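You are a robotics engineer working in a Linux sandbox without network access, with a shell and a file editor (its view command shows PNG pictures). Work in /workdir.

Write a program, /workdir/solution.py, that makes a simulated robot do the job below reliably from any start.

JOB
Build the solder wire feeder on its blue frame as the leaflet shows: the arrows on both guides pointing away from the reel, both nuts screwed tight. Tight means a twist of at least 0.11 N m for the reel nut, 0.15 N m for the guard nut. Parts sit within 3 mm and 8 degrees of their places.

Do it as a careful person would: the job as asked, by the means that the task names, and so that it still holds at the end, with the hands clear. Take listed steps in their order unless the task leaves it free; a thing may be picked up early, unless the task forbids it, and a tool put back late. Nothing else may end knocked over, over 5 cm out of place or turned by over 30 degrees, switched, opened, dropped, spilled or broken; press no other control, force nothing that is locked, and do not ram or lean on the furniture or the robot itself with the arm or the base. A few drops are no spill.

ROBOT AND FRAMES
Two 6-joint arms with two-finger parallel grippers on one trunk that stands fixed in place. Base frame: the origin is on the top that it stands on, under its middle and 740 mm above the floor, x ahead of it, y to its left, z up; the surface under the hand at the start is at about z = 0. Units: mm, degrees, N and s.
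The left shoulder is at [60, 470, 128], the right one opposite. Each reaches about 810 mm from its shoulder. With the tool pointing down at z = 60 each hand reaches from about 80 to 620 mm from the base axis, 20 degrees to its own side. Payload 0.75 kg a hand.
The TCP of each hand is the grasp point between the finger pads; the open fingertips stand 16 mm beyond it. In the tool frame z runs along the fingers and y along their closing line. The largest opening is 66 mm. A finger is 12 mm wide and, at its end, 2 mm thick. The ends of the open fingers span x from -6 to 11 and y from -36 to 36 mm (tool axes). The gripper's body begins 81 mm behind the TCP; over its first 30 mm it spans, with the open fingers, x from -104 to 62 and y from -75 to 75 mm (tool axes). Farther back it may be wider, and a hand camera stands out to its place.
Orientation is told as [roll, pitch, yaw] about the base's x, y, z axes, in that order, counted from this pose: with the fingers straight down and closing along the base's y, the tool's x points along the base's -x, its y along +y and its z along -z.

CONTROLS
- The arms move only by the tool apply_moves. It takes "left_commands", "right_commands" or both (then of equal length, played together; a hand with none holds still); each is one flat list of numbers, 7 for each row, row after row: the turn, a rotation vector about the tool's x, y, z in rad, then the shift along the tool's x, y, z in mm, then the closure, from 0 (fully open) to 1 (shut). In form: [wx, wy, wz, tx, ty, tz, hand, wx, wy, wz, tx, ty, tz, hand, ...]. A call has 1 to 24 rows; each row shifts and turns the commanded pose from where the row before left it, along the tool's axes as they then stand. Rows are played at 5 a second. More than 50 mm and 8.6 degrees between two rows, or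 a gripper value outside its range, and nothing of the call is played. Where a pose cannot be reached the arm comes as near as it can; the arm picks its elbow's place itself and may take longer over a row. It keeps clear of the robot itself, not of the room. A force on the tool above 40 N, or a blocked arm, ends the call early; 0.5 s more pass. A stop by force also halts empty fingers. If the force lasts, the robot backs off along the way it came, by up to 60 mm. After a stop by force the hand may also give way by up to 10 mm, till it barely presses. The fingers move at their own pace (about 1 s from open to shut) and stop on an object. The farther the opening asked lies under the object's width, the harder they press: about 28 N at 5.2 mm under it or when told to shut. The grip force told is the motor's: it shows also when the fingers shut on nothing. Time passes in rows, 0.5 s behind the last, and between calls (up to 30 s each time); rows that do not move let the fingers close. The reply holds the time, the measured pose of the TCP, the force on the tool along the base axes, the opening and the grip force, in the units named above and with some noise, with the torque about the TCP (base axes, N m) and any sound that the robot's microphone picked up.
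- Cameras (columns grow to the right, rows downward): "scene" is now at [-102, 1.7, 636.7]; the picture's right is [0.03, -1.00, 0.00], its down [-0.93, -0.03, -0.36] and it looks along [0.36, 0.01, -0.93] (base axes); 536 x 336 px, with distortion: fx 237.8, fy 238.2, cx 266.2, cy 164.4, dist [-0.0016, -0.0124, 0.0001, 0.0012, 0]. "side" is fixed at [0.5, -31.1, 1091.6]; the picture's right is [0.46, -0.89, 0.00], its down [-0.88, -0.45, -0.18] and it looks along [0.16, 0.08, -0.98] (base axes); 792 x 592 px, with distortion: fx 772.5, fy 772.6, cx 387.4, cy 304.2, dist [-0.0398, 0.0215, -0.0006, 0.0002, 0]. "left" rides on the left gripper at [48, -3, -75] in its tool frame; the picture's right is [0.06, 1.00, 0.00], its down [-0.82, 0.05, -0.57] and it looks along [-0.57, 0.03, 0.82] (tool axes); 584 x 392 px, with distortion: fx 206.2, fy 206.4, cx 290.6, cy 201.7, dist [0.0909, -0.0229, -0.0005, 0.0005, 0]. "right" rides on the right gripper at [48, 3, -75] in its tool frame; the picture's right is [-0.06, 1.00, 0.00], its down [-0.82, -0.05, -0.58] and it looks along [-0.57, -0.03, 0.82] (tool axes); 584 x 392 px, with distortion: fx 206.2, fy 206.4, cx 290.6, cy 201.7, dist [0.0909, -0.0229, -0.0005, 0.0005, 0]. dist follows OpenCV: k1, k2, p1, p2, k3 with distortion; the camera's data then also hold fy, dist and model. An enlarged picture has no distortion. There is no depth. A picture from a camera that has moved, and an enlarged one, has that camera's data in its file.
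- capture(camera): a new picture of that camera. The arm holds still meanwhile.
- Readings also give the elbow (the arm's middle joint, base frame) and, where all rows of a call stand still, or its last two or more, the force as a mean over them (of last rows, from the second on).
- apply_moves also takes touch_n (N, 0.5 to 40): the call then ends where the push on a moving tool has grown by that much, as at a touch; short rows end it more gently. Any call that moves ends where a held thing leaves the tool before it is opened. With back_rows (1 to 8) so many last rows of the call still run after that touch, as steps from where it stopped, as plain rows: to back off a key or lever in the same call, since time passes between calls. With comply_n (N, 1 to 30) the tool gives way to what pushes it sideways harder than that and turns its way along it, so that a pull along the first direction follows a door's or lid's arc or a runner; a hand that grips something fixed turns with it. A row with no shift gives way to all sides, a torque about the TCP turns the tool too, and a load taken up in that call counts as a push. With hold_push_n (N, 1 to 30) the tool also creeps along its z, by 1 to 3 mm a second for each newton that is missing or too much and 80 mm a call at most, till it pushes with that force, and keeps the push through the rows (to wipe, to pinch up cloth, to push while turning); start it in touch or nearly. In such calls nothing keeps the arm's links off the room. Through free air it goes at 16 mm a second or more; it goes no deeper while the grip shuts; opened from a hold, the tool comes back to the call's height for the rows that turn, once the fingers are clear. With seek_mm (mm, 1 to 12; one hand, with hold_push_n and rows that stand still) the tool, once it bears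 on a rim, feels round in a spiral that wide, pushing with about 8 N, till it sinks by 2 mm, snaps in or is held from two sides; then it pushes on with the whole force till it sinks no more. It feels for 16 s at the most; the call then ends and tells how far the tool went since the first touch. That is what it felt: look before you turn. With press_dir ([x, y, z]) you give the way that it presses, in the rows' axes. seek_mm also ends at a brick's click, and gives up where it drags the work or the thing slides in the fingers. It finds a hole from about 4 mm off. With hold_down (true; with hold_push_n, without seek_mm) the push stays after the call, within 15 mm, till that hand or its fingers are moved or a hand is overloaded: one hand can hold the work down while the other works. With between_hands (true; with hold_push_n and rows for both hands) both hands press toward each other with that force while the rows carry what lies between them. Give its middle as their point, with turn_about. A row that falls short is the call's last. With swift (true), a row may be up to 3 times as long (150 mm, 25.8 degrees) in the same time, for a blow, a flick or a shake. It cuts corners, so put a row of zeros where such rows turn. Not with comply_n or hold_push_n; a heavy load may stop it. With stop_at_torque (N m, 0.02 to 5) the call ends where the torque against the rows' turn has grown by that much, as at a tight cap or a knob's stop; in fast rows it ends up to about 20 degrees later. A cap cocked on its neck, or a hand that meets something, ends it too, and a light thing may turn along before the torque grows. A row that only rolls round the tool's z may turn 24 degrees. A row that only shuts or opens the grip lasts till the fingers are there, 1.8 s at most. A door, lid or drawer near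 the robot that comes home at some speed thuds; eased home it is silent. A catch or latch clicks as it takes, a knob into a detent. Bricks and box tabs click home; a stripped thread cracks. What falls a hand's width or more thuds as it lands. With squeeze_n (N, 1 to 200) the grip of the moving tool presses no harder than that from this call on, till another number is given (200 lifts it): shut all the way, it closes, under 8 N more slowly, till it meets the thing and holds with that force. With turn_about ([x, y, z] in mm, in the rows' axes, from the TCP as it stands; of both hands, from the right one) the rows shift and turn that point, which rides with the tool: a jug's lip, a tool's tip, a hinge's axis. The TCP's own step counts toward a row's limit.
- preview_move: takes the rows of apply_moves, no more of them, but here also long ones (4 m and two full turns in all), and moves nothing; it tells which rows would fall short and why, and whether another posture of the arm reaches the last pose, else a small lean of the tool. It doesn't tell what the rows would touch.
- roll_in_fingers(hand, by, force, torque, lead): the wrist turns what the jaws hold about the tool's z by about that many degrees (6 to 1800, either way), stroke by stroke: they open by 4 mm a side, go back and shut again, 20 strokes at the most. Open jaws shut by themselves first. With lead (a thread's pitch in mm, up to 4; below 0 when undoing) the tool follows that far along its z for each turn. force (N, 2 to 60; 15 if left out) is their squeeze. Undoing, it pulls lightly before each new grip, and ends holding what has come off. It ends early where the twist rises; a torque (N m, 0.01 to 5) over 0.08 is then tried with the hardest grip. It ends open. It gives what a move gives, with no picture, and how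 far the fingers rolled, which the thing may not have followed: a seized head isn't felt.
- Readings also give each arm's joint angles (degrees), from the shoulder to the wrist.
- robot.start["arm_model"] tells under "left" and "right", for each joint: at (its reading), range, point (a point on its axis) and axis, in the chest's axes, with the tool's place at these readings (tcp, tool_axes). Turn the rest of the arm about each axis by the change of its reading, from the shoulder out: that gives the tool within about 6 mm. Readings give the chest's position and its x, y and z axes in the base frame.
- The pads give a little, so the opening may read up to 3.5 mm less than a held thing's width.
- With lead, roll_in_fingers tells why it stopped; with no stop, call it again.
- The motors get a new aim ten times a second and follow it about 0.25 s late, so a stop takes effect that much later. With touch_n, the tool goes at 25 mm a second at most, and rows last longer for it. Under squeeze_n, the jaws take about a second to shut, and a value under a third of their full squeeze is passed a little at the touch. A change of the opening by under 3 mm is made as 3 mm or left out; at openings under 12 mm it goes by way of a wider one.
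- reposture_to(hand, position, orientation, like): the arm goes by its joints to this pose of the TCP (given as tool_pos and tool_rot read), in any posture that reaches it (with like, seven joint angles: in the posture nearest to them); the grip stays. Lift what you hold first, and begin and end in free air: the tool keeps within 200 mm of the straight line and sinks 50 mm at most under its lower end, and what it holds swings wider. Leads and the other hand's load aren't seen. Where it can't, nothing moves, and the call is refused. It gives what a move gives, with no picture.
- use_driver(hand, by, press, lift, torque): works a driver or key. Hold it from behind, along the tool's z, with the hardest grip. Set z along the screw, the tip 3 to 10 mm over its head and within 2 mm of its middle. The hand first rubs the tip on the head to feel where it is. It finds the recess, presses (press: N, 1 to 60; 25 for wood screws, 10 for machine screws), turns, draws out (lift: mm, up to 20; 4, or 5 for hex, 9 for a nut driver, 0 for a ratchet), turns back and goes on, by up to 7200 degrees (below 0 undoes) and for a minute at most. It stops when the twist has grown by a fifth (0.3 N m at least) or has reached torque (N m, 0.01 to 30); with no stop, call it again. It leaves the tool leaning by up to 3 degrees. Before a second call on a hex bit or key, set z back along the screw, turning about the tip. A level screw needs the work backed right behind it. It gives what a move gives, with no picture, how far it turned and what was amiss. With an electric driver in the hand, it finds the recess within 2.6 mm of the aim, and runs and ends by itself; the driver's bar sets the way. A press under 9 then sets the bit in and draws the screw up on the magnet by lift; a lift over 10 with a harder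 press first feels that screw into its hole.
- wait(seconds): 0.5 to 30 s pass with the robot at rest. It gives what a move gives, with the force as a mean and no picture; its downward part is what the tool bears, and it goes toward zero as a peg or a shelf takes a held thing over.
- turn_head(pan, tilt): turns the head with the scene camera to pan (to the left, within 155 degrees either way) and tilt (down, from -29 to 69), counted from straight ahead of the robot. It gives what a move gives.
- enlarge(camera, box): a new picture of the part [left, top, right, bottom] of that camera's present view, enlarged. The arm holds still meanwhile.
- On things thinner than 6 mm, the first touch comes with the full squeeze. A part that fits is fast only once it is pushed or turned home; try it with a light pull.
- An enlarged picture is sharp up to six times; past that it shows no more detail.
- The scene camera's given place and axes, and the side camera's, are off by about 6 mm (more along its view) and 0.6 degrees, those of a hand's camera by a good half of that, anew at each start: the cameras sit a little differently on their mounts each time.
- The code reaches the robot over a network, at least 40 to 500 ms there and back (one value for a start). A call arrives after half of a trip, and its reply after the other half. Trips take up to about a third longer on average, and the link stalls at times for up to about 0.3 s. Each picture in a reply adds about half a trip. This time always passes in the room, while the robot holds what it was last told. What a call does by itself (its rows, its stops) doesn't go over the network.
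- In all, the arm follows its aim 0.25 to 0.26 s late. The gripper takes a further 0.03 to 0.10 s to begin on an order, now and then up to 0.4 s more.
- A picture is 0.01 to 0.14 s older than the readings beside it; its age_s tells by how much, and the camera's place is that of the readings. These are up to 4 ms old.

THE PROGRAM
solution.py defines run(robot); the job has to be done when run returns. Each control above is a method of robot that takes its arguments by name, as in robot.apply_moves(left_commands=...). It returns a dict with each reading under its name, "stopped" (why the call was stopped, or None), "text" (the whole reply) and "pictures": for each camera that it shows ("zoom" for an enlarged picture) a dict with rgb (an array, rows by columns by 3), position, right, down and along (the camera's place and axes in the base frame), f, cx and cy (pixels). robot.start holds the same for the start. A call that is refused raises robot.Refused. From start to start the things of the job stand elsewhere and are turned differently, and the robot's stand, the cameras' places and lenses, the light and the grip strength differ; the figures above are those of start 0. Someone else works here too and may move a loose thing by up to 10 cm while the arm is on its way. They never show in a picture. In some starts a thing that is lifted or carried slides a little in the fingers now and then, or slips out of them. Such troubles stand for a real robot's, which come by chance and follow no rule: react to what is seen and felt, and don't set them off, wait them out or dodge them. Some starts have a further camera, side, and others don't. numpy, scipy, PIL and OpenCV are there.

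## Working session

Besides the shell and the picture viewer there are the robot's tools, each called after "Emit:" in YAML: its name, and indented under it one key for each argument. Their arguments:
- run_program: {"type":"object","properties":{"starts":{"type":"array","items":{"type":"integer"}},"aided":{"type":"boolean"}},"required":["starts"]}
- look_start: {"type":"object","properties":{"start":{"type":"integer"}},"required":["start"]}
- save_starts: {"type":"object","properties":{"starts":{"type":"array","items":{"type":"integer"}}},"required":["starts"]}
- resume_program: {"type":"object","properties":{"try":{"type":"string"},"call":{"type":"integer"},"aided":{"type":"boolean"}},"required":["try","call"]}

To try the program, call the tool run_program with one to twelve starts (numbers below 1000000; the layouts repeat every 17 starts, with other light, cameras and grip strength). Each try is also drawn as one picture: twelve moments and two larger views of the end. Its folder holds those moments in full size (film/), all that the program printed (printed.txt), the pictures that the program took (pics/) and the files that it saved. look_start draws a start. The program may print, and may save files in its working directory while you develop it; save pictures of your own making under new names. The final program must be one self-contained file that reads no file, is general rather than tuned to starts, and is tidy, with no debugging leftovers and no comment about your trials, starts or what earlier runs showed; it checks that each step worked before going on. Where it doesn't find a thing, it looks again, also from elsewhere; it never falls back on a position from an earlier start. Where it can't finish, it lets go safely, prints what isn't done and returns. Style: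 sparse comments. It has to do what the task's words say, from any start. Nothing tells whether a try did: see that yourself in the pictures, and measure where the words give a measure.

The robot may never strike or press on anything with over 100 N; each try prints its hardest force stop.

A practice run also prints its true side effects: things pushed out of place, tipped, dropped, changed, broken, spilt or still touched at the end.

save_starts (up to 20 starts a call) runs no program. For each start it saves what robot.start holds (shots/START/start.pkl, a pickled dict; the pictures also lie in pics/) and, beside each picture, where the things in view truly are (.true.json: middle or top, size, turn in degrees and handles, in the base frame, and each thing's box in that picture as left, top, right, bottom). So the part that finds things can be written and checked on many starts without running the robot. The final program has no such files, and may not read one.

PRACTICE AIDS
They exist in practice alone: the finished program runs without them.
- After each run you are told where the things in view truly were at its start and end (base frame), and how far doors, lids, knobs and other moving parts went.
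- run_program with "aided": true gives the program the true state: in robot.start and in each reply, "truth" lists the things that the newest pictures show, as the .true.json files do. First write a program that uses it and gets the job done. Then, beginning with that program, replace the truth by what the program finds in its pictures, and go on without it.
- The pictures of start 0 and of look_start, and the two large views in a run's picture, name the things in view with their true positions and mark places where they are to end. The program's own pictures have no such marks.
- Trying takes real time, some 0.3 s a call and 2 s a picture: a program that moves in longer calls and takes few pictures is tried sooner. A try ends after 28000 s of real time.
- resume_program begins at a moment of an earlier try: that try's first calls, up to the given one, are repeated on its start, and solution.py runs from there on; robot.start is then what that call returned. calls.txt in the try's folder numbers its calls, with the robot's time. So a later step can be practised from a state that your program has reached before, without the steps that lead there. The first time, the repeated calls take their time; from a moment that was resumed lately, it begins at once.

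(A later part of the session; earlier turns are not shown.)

Emit:
run_program:
  starts: [3]
  aided: true

```text
start 3: the program ran to its end; ended at 27 s after 49 calls; force stops 0; side effects: none; picture: runs/020_start3/film.png
truly, at the start (base frame, mm): feeder frame middle [310.0, -77.0, 46.0], turned -149.0 degrees; cork brake disc middle [201.0, 192.0, 6.0], turned 56.0 degrees; wire reel middle [290.0, 222.0, 18.0], turned 39.0 degrees; pinch lever middle [397.0, 289.0, 13.0], turned -126.0 degrees; drive roller middle [133.0, -342.0, 8.0], turned -80.0 degrees; pinch roller middle [381.0, -221.0, 8.0], turned 172.0 degrees; inlet guide middle [302.0, -343.0, 14.0], turned -89.0 degrees; outlet guide middle [114.0, -239.0, 14.0], turned 56.0 degrees; roller guard middle [422.0, -360.0, 7.0], turned 173.0 degrees; reel nut middle [88.0, 335.0, 10.0], turned 153.0 degrees; guard nut middle [246.0, -226.0, 10.0], turned -122.0 degrees; corner bracket middle [567.0, 458.0, 22.0], turned -89.0 degrees; corner bracket middle [567.0, 510.0, 22.0], turned -93.0 degrees; corner bracket middle [568.0, 405.0, 22.0], turned -92.0 degrees; spare bracket bin middle [590.0, 460.0, 35.0], turned -88.0 degrees; corner bracket middle [610.0, 462.0, 22.0], turned -85.0 degrees
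truly, at the end (base frame, mm): feeder frame middle [310.0, -77.0, 46.0], turned -149.0 degrees; cork brake disc middle [201.0, 192.0, 6.0], turned 56.0 degrees; wire reel middle [290.0, 222.0, 18.0], turned 39.0 degrees; pinch lever middle [397.0, 289.0, 13.0], turned -126.0 degrees; drive roller middle [133.0, -342.0, 8.0], turned -80.0 degrees; pinch roller middle [381.0, -221.0, 8.0], turned 172.0 degrees; inlet guide middle [302.0, -343.0, 14.0], turned -89.0 degrees; outlet guide middle [114.0, -239.0, 14.0], turned 56.0 degrees; roller guard middle [422.0, -360.0, 7.0], turned 173.0 degrees; reel nut middle [88.0, 335.0, 10.0], turned 153.0 degrees; guard nut middle [246.0, -226.0, 10.0], turned -122.0 degrees
```

```bash
cd /workdir && grep -v survey runs/020_start3/log.txt | cut -c11-170 | sed "s/, /,/g; s/  */ /g; s/\.\([] ]\)/\1/g"
```

```text
 parked left jump [ 3.5 0.1 0.8 0 1 -0 ] drift [ 0.8 0.5 -0.4] bias [-0 -0.3 -0.4 0 0.1 0 ]
 parked right jump [ 2.3 -0.3 0.9 -0 0.9 -0.2] drift [ 0.4 -0.1 0.3] bias [-0.3 -0.2 -0.3 0 -0.1 -0.2]
 unseen []
 [ 82.66038631 360.44074508 0 ]
 yaw 0 lean 0.00 y -0.98 x -0.20 q [ 78 -35 163 0 52 78] cost inf 10/13 21.0
 yaw 30 lean 0.00 y -0.95 x 0.32 q [ 78 -35 163 0 52 108] cost inf 10/13 21.0
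 yaw 60 lean 0.00 y -0.66 x 0.75 q [ 78 -35 163 0 52 138] cost inf 12/15 21.0
 yaw 90 lean 0.00 y -0.20 x 0.98 q [ 78 -35 163 0 52 168] cost inf 16/19 19.0
 yaw 120 lean 0.00 y 0.32 x 0.95 q [ 78 -35 163 -0 52 -162] cost inf 19/22 14.0
 yaw 150 lean 0.00 y 0.75 x 0.66 q [ 78 -35 163 -0 52 -132] cost inf 17/20 20.0
 yaw 180 lean 0.00 y 0.98 x 0.20 q [ 78 -35 163 -0 52 -102] cost inf 15/18 20.0
 yaw 210 lean 0.00 y 0.95 x -0.32 q [ 78 -35 163 -0 52 -72] cost inf 13/16 21.0
 yaw 240 lean 0.00 y 0.66 x -0.75 q [ 78 -35 163 -0 52 -42] cost inf 19/22 20.0
 yaw 270 lean 0.00 y 0.20 x -0.98 q [ 78 -35 163 -0 52 -12] cost inf 15/18 20.0
 yaw 300 lean 0.00 y -0.32 x -0.95 q [ 78 -35 163 0 52 18] cost inf 11/14 16.0
 yaw 330 lean 0.00 y -0.75 x -0.66 q [ 78 -35 163 0 52 48] cost inf 10/13 21.0
 yaw 0 lean 0.08 y -0.98 x -0.19 q [118 -28 163 -23 58 132] cost inf 10/13 21.0
 yaw 30 lean -0.12 y -0.95 x 0.29 q [107 -20 157 -17 60 148] cost inf 10/13 21.0
 yaw 60 lean -0.28 y -0.66 x 0.69 q [ 96 -15 153 -10 62 162] cost inf 12/15 21.0
 yaw 150 lean -0.25 y 0.75 x 0.62 q [ 58 -16 154 12 62 -159] cost inf 18/21 18.0
 yaw 180 lean -0.08 y 0.98 x 0.19 q [ 47 -21 158 18 60 -145] cost inf 16/19 23.0
 yaw 210 lean 0.12 y 0.95 x -0.29 q [ 37 -31 164 24 58 -128] cost inf 14/17 22.0
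 yaw 240 lean 0.28 y 0.66 x -0.69 q [ 33 -45 170 26 57 -102] cost inf 11/15 9.0
 yaw 300 lean 0.36 y -0.32 x -0.88 q [114 -61 174 -21 55 64] cost inf 11/15 5.0
 yaw 330 lean 0.25 y -0.75 x -0.62 q [124 -41 169 -26 57 110] cost inf 8/13 5.0
 yaw 0 lean -0.08 y -0.98 x -0.19 q [ 47 -21 158 18 60 35] cost inf 10/13 21.0
 yaw 30 lean 0.12 y -0.95 x 0.29 q [ 37 -31 164 24 58 52] cost inf 10/13 21.0
 yaw 60 lean 0.28 y -0.66 x 0.69 q [ 33 -45 170 27 57 77] cost inf 11/15 12.0
 yaw 120 lean 0.36 y 0.32 x 0.88 q [ 114 -61 174 -22 55 -116] cost inf 19/23 17.0
 yaw 150 lean 0.25 y 0.75 x 0.62 q [124 -41 169 -27 57 -70] cost inf 17/21 24.0
 yaw 180 lean 0.08 y 0.98 x 0.19 q [118 -28 163 -23 58 -48] cost inf 16/19 23.0
 yaw 210 lean -0.12 y 0.95 x -0.29 q [107 -20 157 -17 60 -32] cost inf 14/17 20.0
 yaw 240 lean -0.28 y 0.66 x -0.69 q [ 96 -15 153 -10 62 -18] cost inf 12/15 20.0
 yaw 270 lean -0.37 y 0.20 x -0.91 q [ 83 -13 151 -3 63 -5] cost 14 16/19 18.0
 yaw 300 lean -0.36 y -0.32 x -0.88 q [ 71 -13 151 4 63 8] cost 17 12/15 14.0
 yaw 330 lean -0.25 y -0.75 x -0.62 q [ 58 -16 154 12 62 21] cost inf 10/13 20.0
```

```bash
cd /workdir && wc -l src/*.py && cat src/f_arm.py
```

```text
   66 src/a_geom.py
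   99 src/b_shape.py
  162 src/c_view.py
   92 src/d_models.py
   79 src/d_parts.py
  111 src/e_find.py
  243 src/f_arm.py
  236 src/g_room.py
  515 src/h_job.py
 1603 total


# ---------------------------------------------------------------- arms

JOINTS = [0, 1, 3, 4, 5, 6]
OPEN = 66.0
TRAVEL_Z = 150.0
FRICTION = np.array([0.22, 0.55, 0.45, 0.08, 0.05, 0.2])


class Trouble(Exception):
    """A step did not work."""


class Chain:
    """An arm's six moving joints."""

    def __init__(self, start, hand):
        model = start["arm_model"][hand]
        chest = pose(start["chest position"], Rotation.from_matrix(np.transpose(start["chest axes"])).as_matrix())
        self.rest = np.array(model["at"])[JOINTS]
        self.limits = np.array(model["range"])[JOINTS]
        self.points = apply(chest, model["point"])[JOINTS]
        self.axes = np.array(model["axis"])[JOINTS] @ chest[:3, :3].T
        self.axes /= norm(self.axes)[:, None]
        self.tool = chest @ pose(model["tcp"], Rotation.from_matrix(np.transpose(model["tool_axes"])).as_matrix())
        self.stretch = norm(self.points[2] - self.points[1]) + norm(self.points[4] - self.points[2])
        self.hand_length = norm(self.tool[:3, 3] - self.points[4])

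    def walk(self, q):
        """The tool's pose, and each joint's point and axis."""
        T, points, axes = np.eye(4), [], []
        turns = Rotation.from_rotvec(self.axes * np.radians(q - self.rest)[:, None]).as_matrix()
        for point, axis, R in zip(self.points, self.axes, turns):
            points.append(apply(T, point))
            axes.append(T[:3, :3] @ axis)
            T = T @ pose(point - R @ point, R)
        return T @ self.tool, np.array(points), np.array(axes)

    def forward(self, q):
        return self.walk(q)[0]

    def inverse(self, goal, q):
        q = np.array(q, float)
        for _ in range(40):
            T, points, axes = self.walk(q)
            miss = np.r_[goal[:3, 3] - T[:3, 3], 3 * twist(goal @ inv(T))[3:]]
            if np.abs(miss).max() < 1e-3:
                break
            J = np.vstack([np.radians(np.cross(axes, T[:3, 3] - points)).T, 3 * axes.T])
            step = np.linalg.solve(J.T @ J + 1e-3 * np.eye(6), J.T @ miss)
            q += step * min(1, 25 / np.abs(step).max())
        return q


class Arm:
    """One arm. Poses are true ones: the joints' offsets and the camera's mount are allowed for."""

    def __init__(self, robot, hand):
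        self.robot, self.hand = robot, hand
        self.side = 1 if hand == "left" else -1
        self.chain = Chain(robot.start, hand)
        self.shoulder = self.chain.points[1]
        self.offsets = np.zeros(6)
        self.bias = np.array([0, -0.6, -0.6, 0, 0, 0])
        self.closure = 0.0
        self.calibrated = False
        self.load = self.grasp = self.held = None
        self.sureness = self.held_gap = 0.0
        self.drift = np.zeros(3)
        self.note(robot.start)
        self.aim = self.read
        self.lens = View(robot.start["pictures"][hand])
        self.given_mount = self.mount = pose((48, -3 * self.side, -75), (inv(self.read) @ self.lens.pose)[:3, :3])
        self.drift = (self.lens.pose @ inv(self.mount) - self.read)[:3, 3]

    def note(self, reply):
        """Takes in a reply's readings; drift is by how much they lie off the places told with the pictures."""
        self.read = pose(reply[self.hand + "_tool_pos"] + self.drift) @ turn(*reply[self.hand + "_tool_rot"]) @ DOWN
        self.q = self.chain.inverse(self.read, np.array(reply[self.hand + "_joint angles"])[JOINTS])
        self.gap = reply[self.hand + "_finger_gap"]
        self.force = np.array(reply[self.hand + "_contact_force"], float)
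        self.torque = reply[self.hand + "_torque"][2]
        self.stopped = reply["stopped"]

    @property
    def tool(self):
        return self.chain.forward(self.q + self.offsets)

    @property
    def rolled(self):
        return -self.side * self.q[5]

    def joints_for(self, goal, near=None):
        """Motor angles that put the tool at goal, or None if it is out of reach."""
        if near is None:
            dx, dy = goal[:2, 3] - self.shoulder[:2]
            swing = -self.side * np.degrees(np.arctan2(dy, dx))
            near = [swing, 15, 70, 0, 90, wrap(swing + self.side * yaw_of(goal @ DOWN))]
        q = self.chain.inverse(goal, near) - self.offsets
        within = np.all((q > self.chain.limits[:, 0] + 4) & (q < self.chain.limits[:, 1] - 4))
        return q if within and norm(self.chain.forward(q + self.offsets)[:3, 3] - goal[:3, 3]) < 0.1 else None

    def raised(self, T, z=TRAVEL_Z):
        """The pose lifted to travelling height, and drawn in if the arm would be stretched there."""
        T = shift(z=max(z - T[2, 3], 0)) @ T
        wrist = apply(T, [0, 0, -self.chain.hand_length]) - self.shoulder
        over = norm(wrist[:2]) - np.sqrt((self.chain.stretch - 18) ** 2 - wrist[2] ** 2)
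        return shift(*-wrist[:2] / norm(wrist[:2]) * max(over, 0)) @ T

    def path(self, q0, q1, step=45.0):
        """Motor angles along a path that is straight in height, distance and bearing from the shoulder."""
        ends = [self.chain.forward(q + self.offsets) for q in (q0, q1)]
        a, b = (complex(*(T[:2, 3] - self.shoulder[:2])) for T in ends)
        swing = np.angle(b / a)
        length = norm(np.array([abs(b) - abs(a), swing * max(abs(a), abs(b)), ends[1][2, 3] - ends[0][2, 3]]))
        change = q1 - q0
        angle = np.hypot(change[5] - change[0], norm(twist(ends[1] @ inv(ends[0]) @ turn(z=-yaw_of(ends[1] @ inv(ends[0]))))[3:]))
        out = []
        count = int(max(length / step, angle / 7.5)) + 1
        for t in np.arange(1, count + 1) / count:
            q = q0 + t * change + self.offsets
            T = self.chain.forward(q)
            at = (abs(a) + t * (abs(b) - abs(a))) * np.exp(1j * (np.angle(a) + t * swing))
            T[:3, 3] = [self.shoulder[0] + at.real, self.shoulder[1] + at.imag, ends[0][2, 3] * (1 - t) + ends[1][2, 3] * t]
            out.append(self.chain.inverse(T, q) - self.offsets)
        return out

    def send(self, rows, **options):
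        """Plays rows of turn and shift; False if the call was stopped."""
        for k in range(0, len(rows), 24):
            batch = rows[k:k + 24]
            commands = [float(x) for d in batch for x in (*np.radians(d[3:]), *d[:3], self.closure)]
            self.note(self.robot.apply_moves(**{self.hand + "_commands": commands}, **options))
            row = re.search(r"row (\d+)", self.stopped or "")
            played = batch[:int(row[1])] if row else batch
            self.aim = functools.reduce(np.matmul, map(untwist, played), self.aim)
            if self.stopped:
                LOG('STOP', self.stopped[:22], self.stopped[-42:], twist(inv(self.aim) @ self.read).round(1))  # dev
                way = played[-1][:3] / max(norm(played[-1][:3]), 1e-6)
                along = way * (way @ (inv(self.aim) @ self.read)[:3, 3])
                self.aim = self.aim @ shift(*along) if "row's line" in self.stopped else self.read
            if self.load and (self.gap < self.held_gap - 5 or "left the tool" in (self.stopped or "")):
                kind, self.load = self.load, None
                LOG('LOST', self.tool[:3, 3].round(), self.gap)  # dev
                raise Trouble(f"the {kind.name} slipped out of the fingers")
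            if self.stopped:
                return False
        return True

    def reposture(self, position, **options):
        """Goes by the joints to a position, the fingers straight down; this also sets the aim exactly."""
        self.note(self.robot.reposture_to(hand=self.hand, position=[float(x) for x in position], orientation=[0, 0, 0], **options))
        self.aim = self.read if self.stopped else shift(*position) @ DOWN

    def play(self, aims, **options):
        poses = [self.aim]
        for aim in aims:
            last = poses[-1]
            d = twist(inv(last) @ aim)
            count = int(max(norm(d[:3]) / 49.5, norm(d[3:]) / 8.5)) + 1
            poses += [last @ untwist(d * k / count) for k in range(1, count + 1)]
        return self.send([twist(inv(a) @ b) for a, b in zip(poses, poses[1:])], **options)

    def roll(self, angle, step=23.5, **options):
        """Turns the wrist about the tool's z; clockwise, seen from above, for angles over 0."""
        count = int(abs(angle) / step) + 1
        return self.send([np.array([0, 0, 0, 0, 0, angle / count])] * count, **options)

    def follow(self, path, free=True, **options):
        """Runs along motor angles, each aimed past its goal by the joint's sag and friction."""
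        aims, start, last = [], self.q, self.q
        command = self.chain.inverse(self.aim, self.q)
        for q in path:
            moving = np.abs(q - last) > 0.04
            command = np.where(moving, q + self.bias + FRICTION * np.sign(q - last), command)
            aims.append(self.chain.forward(command))
            last = np.where(moving, q, last)
        done = self.play(aims, **options)
        if done and free:
            self.bias += 0.7 * np.where(last != start, last - self.q, 0).clip(-1.5, 1.5)
        return done

    def move(self, goal, step=45.0, free=True, **options):
        q = self.joints_for(goal, self.q + self.offsets)
        if q is None:
            raise Trouble(f"the {self.hand} arm can't reach")
        return self.follow(self.path(self.q, q, step), free, **options)

    def miss(self, goal):
        return twist(inv(goal) @ self.tool)

    def settle(self, goal, across=1.0, up=2.0, tries=5):
        """Moves through free air until the tool is that near to goal."""
        for _ in range(tries):
            if not self.move(goal):
                raise Trouble(f"the {self.hand} arm was stopped: {self.stopped}")
            miss = self.miss(goal)
            LOG(f"  settle {_ + 1} {miss.round(1)} F {self.force} z {self.tool[2, 3]:.1f}")  # dev
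            if norm(miss[:2]) < across and abs(miss[2]) < up:
                break
        if norm(miss[:3]) > 8:
            raise Trouble(f"the {self.hand} arm does not get to its place")

    def allows(self, path):
        """Whether the robot would go along these motor angles without falling short."""
        aims = [self.aim] + [self.chain.forward(q) for q in path[::-1][::len(path) // 23 + 1][::-1]]
        steps = [twist(inv(a) @ b) for a, b in zip(aims, aims[1:])]
        rows = [float(x) for d in steps for x in (*np.radians(d[3:]), *d[:3], self.closure)]
        reply = self.robot.preview_move(**{self.hand + "_commands": rows})
        if f"{self.hand} hand would fall short" in reply: LOG("preview", reply["text"][:400])  # dev
        return f"{self.hand} hand would fall short" not in reply

    def relax(self):
        """Aims at where the arm is, so that it stays there when nothing holds it any more."""
        self.play([self.chain.forward(self.q + self.bias)])

    def grip(self, gap, **options):
        self.closure = float(np.clip(1 - gap / OPEN, 0, 1))
        self.play([self.aim], **options)

    def sighted(self, picture):
        view = View(picture)
        view.joints = self.chain.inverse(view.pose @ inv(self.given_mount), self.q)
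        step = 0.15 * (view.pose @ inv(self.given_mount) - self.read)[:3, 3]
        self.drift, self.read = self.drift + step, shift(*step) @ self.read
        view.tool = self.chain.forward(view.joints + self.offsets)
        view.pose = view.tool @ self.mount
        view.fingers = (fingers(round(self.gap)), view.tool, 1.5)
        return view

    def look(self):
        return self.sighted(self.robot.capture(camera=self.hand)["pictures"][self.hand])

    def zoom(self, points, margin=8.0):
        """An enlarged picture of some points in the room."""
        self.lens.pose = self.tool @ self.mount
        uv = self.lens.pixels(points)
        room = margin * self.lens.f[0] / norm(np.mean(points, axis=0) - self.lens.pose[:3, 3])
        half = self.lens.size / 2 * np.clip(((np.ptp(uv, axis=0) + 2 * room) / self.lens.size).max(), 0.2, 0.98)
        middle = np.clip((uv.min(0) + uv.max(0)) / 2, half, self.lens.size - 1 - half)
        box = [int(x) for x in (*(middle - half), *(middle + half))]
        return self.sighted(self.robot.enlarge(camera=self.hand, box=box)["pictures"]["zoom"])
```

```bash
cd /workdir && cat src/g_room.py
```

```text
# ---------------------------------------------------------------- what stands where

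class Room:
    def __init__(self, robot, arms):
        self.robot, self.arms = robot, arms
        self.frame = self.leaflet = None
        self.loose = {}
        self.seated = []
        self.absent = []
        self.head_error = np.eye(4)

    def panorama(self):
        """The head camera's view, put together from nine enlarged pictures."""
        whole = self.robot.capture(camera="scene")["pictures"]["scene"]
        height, width = whole["rgb"].shape[:2]
        wide = {key: whole[key] for key in ("position", "right", "down", "along")}
        wide.update({key: 3 * whole[key] for key in ("f", "cx", "cy")}, rgb=np.zeros((3 * height, 3 * width, 3), np.uint8))
        for j, i in itertools.product(range(3), repeat=2):
            box = [i * width // 3, j * height // 3, (i + 1) * width // 3, (j + 1) * height // 3]
            tile = self.robot.enlarge(camera="scene", box=box)["pictures"]["zoom"]
            k = wide["f"] / tile["f"]
            warp = np.array([[k, 0, wide["cx"] - k * tile["cx"]], [0, k, wide["cy"] - k * tile["cy"]]])
            cv2.warpAffine(np.asarray(tile["rgb"], np.uint8), warp, (3 * width, 3 * height), wide["rgb"],
                           cv2.INTER_LINEAR, cv2.BORDER_TRANSPARENT)
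        view = View(wide)
        view.pose = self.head_error @ view.pose
        return view

    def on_bench(self, p):
        reach = min(norm(p - arm.shoulder[:2]) for arm in self.arms)
        if self.leaflet is not None:
            x, y, _ = apply(inv(self.leaflet), [*p, 0])
            if x > 10 and abs(y) < 215 + 0.3 * x:
                return False
        return 100 < reach < 680 and p[0] > -120 and abs(p[1]) < 680 and norm(p) > 55

    def survey(self):
        """Finds the frame and the loose parts with the head camera."""
        self.robot.turn_head(pan=0, tilt=69)
        view = self.panorama()
        if self.leaflet is None:
            merit, leaflet = find_leaflet(view)
            self.leaflet = leaflet if merit > 0.08 else None
        if self.frame is None:
            finds = search(BASE, Tones(view), np.array([250, 0, PLATE_Z]), 720, allowed=self.on_bench)
            self.frame = upright(finds[0][1], PLATE_Z) if finds and finds[0][0] > 0.6 else None
        built = [] if self.frame is None else [(shape, T, 3) for shape, T, _ in [(FRAME, self.frame, 0), *self.mounted(self.frame)]]
        tones = Tones(view, hidden_by(view, built) if built else None)
        finds = [(quality, kind, upright(T, 0)) for kind in PARTS if kind not in self.seated
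                 for quality, T in search(kind, tones, np.array([250.0, 0, 0]), 720, built, self.on_bench)]
        found = {}
        for quality, kind, T in sorted(finds, key=lambda f: -f[0]):
            taken = [*found.values(), *(P for other, P in self.absent if other is kind)]
            if quality > 0.72 and kind not in found and all(norm(P[:2, 3] - T[:2, 3]) > 20 for P in taken):
                found[kind] = T
                change = twist(inv(self.loose[kind]) @ kind.alike(T, self.loose[kind])) if kind in self.loose else np.full(6, 99)
                if norm(change[:2]) > 12 or abs(change[5]) > 20:
                    self.loose[kind] = T
                    LOG(f"survey {kind.name} {quality:.2f} {T[:3, 3].round()} {yaw_of(T):.0f}")  # dev
        LOG("unseen", [k.name for k in PARTS if k not in found and k not in self.seated])  # dev
        SHOW("survey", [view], [(kind.shape, T, []) for kind, T in found.items()])  # dev

    def correct_head(self, step):
        """Allows for the head camera's error, once a hand has shown it."""
        self.head_error = step @ self.head_error
        self.loose = {kind: step @ T for kind, T in self.loose.items()}
        if self.leaflet is not None:
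            self.leaflet = step @ self.leaflet

    def parts(self, without=None):
        placed = [*self.loose.items(), *((kind, self.frame @ kind.seat) for kind in self.seated)]
        return [(kind, T) for kind, T in placed if kind is not without]

    def mounted(self, frame, without=None):
        """The seated parts, as things that hide others."""
        return [(kind.shape, frame @ kind.seat, 0.8) for kind in self.seated if kind is not without]

    def solids(self, without=None):
        """The low things and the tall ones, as shapes with their poses."""
        low = [(kind.shape, T) for kind, T in self.parts(without)] + [(FRAME, self.frame)] * (self.frame is not None)
        return low, [(MAST, np.eye(4))] + [(LEAFLET, self.leaflet)] * (self.leaflet is not None)

    def obstacles(self, without=None):
        return [np.vstack([apply(T, shape.skin) for shape, T in group] + [np.zeros((0, 3))]) for group in self.solids(without)]

    def free_space(self, without):
        """A function that tells how far points on the bench lie from whatever stands there."""
        corner, cell = np.array([-100.0, -700.0]), 2.0
        free = np.zeros((700, 300), np.uint8)
        free[60:-60, 30:-30] = 1
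        low, _ = self.solids(without)
        outlines = [apply(T, shape.points) for shape, T in low] + [ring(0, 0, 0, 55)]
        outlines += [ring(*arm.shoulder, 110) for arm in self.arms]
        if self.leaflet is not None:
            outlines.append(apply(self.leaflet, rect(-15, 300, -230, 230, 0)))
        for X in outlines:
            cv2.fillConvexPoly(free, cv2.convexHull(((X[:, :2] - corner) / cell).astype(np.int32)), 0)
        distance = cv2.distanceTransform(free, cv2.DIST_L2, 5) * cell

        def room(X):
            col, row = np.clip((X[..., :2] - corner) / cell, 0, [299, 699]).astype(int).T
            return distance[row, col]

        return room


def clearance(tool, gap, obstacles):
    """The room round the gripper in mm; the tall things are less surely known and count as nearer."""
    room = np.inf
    for points, doubt in zip(obstacles, (0, 10)):
        X = apply(inv(tool), points[norm(points - apply(tool, [0, 0, -90])) < 200])
        room = min(room, fingers(round(gap)).distance(X) - doubt, WRIST.distance(X) - doubt - 3)
    lowest = apply(tool, WRIST.points)[:, 2].min()
    return min(room, lowest - 3)


# ---------------------------------------------------------------- planning

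Carry = collections.namedtuple("Carry", "cost arm grasp pick put final")


class Planner:
    def __init__(self, room):
        self.room = room

    def route(self, arm, q):
        """A clear way at travelling height to the motor angles q."""
        obstacles = self.room.obstacles(arm.load)
        start = arm.joints_for(arm.raised(arm.tool), arm.q + arm.offsets)
        start = arm.q if start is None else start
        rise = arm.path(arm.q, start) if arm.tool[2, 3] < TRAVEL_Z - 8 else []
        ways = [[q]]
        for radius, z, roll in itertools.product((330, 260), (TRAVEL_Z + 20, 260), (start[5], q[5])):
            swing = np.radians(-arm.side * (start[0] + q[0]) / 2)
            via = arm.joints_for(shift(*arm.shoulder[:2] + radius * np.array([np.cos(swing), np.sin(swing)]), z) @ DOWN)
            ways += [[np.r_[via[:5], roll], q]] if via is not None else []
        best = (-np.inf, None)
        for way in ways:
            path = [p for a, b in zip([start] + way, way) for p in arm.path(a, b)]
            rooms = [clearance(arm.chain.forward(p + arm.offsets), arm.gap, obstacles) for p in [start] + path]
            best = max(best, (min(rooms), path), key=lambda b: b[0])
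            if min(rooms) >= min(15, rooms[0], rooms[-1]):
                break
        return rise + best[1]

    def vantage(self, arm, point, distance, roll, aside=(0, 0)):
        """A clear pose of the hand from which its camera sees the point, the wrist rolled as near to roll as may be."""
        obstacles = self.room.obstacles(arm.load)
        options = []
        for yaw in range(0, 360, 20):
            wanted = shift(*point) @ shift(*aside) @ turn(z=yaw) @ DOWN @ shift(-0.2 * distance, 0, -distance)
            tool = arm.raised(wanted)
            q = arm.joints_for(tool)
            if q is not None:
                cramped = max(20 - clearance(tool, arm.gap, obstacles), 0)
                options.append((abs(q[5] - roll) + 2 * norm(tool[:3, 3] - wanted[:3, 3]) + 10 * cramped, yaw, tool))
        if not options:
            raise Trouble(f"the {arm.hand} arm can't reach")
        return min(options)[2]

    @staticmethod
    def cost(arm, tool, width, obstacles, rise=45.0):
        """How awkward it is to come down to a pose of the gripper from that far above; infinite if it can't be had."""
        above = shift(z=rise) @ tool
        wrist = apply(above, [0, 0, -arm.chain.hand_length]) - arm.shoulder
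        slack = arm.chain.stretch - norm(wrist)
        out = tool[:2, 3] - arm.shoulder[:2]
        radial = np.r_[out / norm(out), 0]
        nearest = 135 + 42 * min(abs(tool[:3, 1] @ radial) / 0.8, 1) + 57 * tool[:3, 2] @ radial - 0.3 * (tool[2, 3] - 18)
        q = arm.joints_for(tool) if slack > 10 and norm(out) > nearest - 12 else None
        if q is None or abs(q[5]) > 162 or arm.joints_for(arm.raised(tool), q + arm.offsets) is None:
            return np.inf
        room = min(clearance(T, width + 6, obstacles) for T in (tool, shift(z=20) @ tool, above, arm.raised(above)))
        return (60 / (max(room, 0) + 1.5) + 10 * max(-room, 0) + (q[5] / 110) ** 2
                + max(70 - slack, 0) ** 2 / 400 + max(nearest + 20 - norm(out), 0) / 2)

    def holds(self, kind, part, takers, obstacles, rise=45.0, extra=lambda tool: 0.0):
        """For each arm and grasp, the few best turns of a part at that pose, as (cost, pose)."""
        found = []
        for arm, grasp in takers:
            poses = [part @ t for t in kind.turns]
            rated = [(self.cost(arm, T @ grasp.tool, grasp.width, obstacles, rise) + extra(T @ grasp.tool), T) for T in poses]
            found.append(sorted((r for r in rated if r[0] < np.inf), key=lambda r: r[0])[:8])
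        return found

    def blindness(self, tool):
        """Grows as the camera stands off the frame's middle, where it sees less of it."""
        x, y, _ = apply(inv(self.room.frame) @ tool, [60, 0, 0])
        return np.hypot(0.6 * x, y) / 30

    def carries(self, kind):
        """Ways to take a part to its seat, or to a place from which that is easier; the best first."""
        obstacles = self.room.obstacles(kind)
        fitters = list(itertools.product(self.room.arms, kind.grasps))
        puts = self.holds(kind, self.room.frame @ kind.seat, fitters, obstacles, kind.entry + 12, self.blindness)
        picks = self.holds(kind, self.room.loose[kind], fitters, obstacles)
        direct = [Carry(a + b + grasp.cost + abs(yaw_of(inv(pick) @ put)) / 200, arm, grasp, pick, put, True)
                  for (arm, grasp), here, there in zip(fitters, picks, puts) for (a, pick), (b, put) in itertools.product(here, there)]
        direct.sort(key=lambda carry: carry.cost)
        yield from (carry for carry in direct if carry.cost < 25)

        movers = list(itertools.product(self.room.arms, kind.all_grasps))
        picks = self.holds(kind, self.room.loose[kind], movers, obstacles)
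        movers = sorted(((here[0][0] + mover[1].cost, mover, here) for mover, here in zip(movers, picks) if here), key=lambda m: m[0])
        fitters = [(there[0][0] + fitter[1].cost, fitter) for fitter, there in zip(fitters, puts) if there]
        options = [carry for carry in direct if carry.cost >= 25]
        for arm in self.room.arms:
            mine = [m for m in movers if m[1][0] is arm][:4]
            for T, places in self.places(kind, [m[1] for m in mine], obstacles, {fitter[0] for _, fitter in fitters}) if mine and fitters else []:
                again = self.holds(kind, T, [fitter for _, fitter in fitters], obstacles)
                rest = min((c + here[0][0] for (c, _), here in zip(fitters, again) if here), default=np.inf)
                options += [Carry(a + grasp.cost + there[0][0] + rest + 4, arm, grasp, pick, there[0][1], False)
                            for (_, (_, grasp), here), there in zip(mine, places) if there and rest < np.inf for a, pick in here[:3]]
        yield from sorted(options, key=lambda carry: carry.cost)

    def places(self, kind, movers, obstacles, takers):
        """Free poses of a part on the bench, within reach of its mover and of a taker, each with the mover's holds."""
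        mover = movers[0][0]
        room = self.room.free_space(kind)
        spots = np.array(list(itertools.product(range(0, 440, 10), range(-400, 401, 10))), float)
        reach = [norm(spots - arm.shoulder[:2]) for arm in (mover, *takers)]
        far = np.maximum(reach[0], np.min(reach[1:], axis=0))
        merit = (np.minimum(room(spots) - kind.size, 50) - 0.5 * np.maximum(far - 530, 0)
                 - np.maximum(260 - np.min(reach, axis=0), 0) - 0.02 * norm(spots - mover.tool[:2, 3]))
        merit[(far > 610) | (room(spots) < 15)] = -np.inf
        for _ in range(6):
            if merit.max() == -np.inf:
                return
            spot = spots[merit.argmax()]
            merit[norm(spots - spot) < 35] = -np.inf
            for yaw in range(0, 360, 30) if kind.period > 60 else [0]:
                T = shift(*spot) @ turn(z=yaw) @ shift(*-kind.middle)
                if room(apply(T, kind.shape.skin)).min() > 12:
                    yield T, self.holds(kind, T, movers, obstacles, 35)
```

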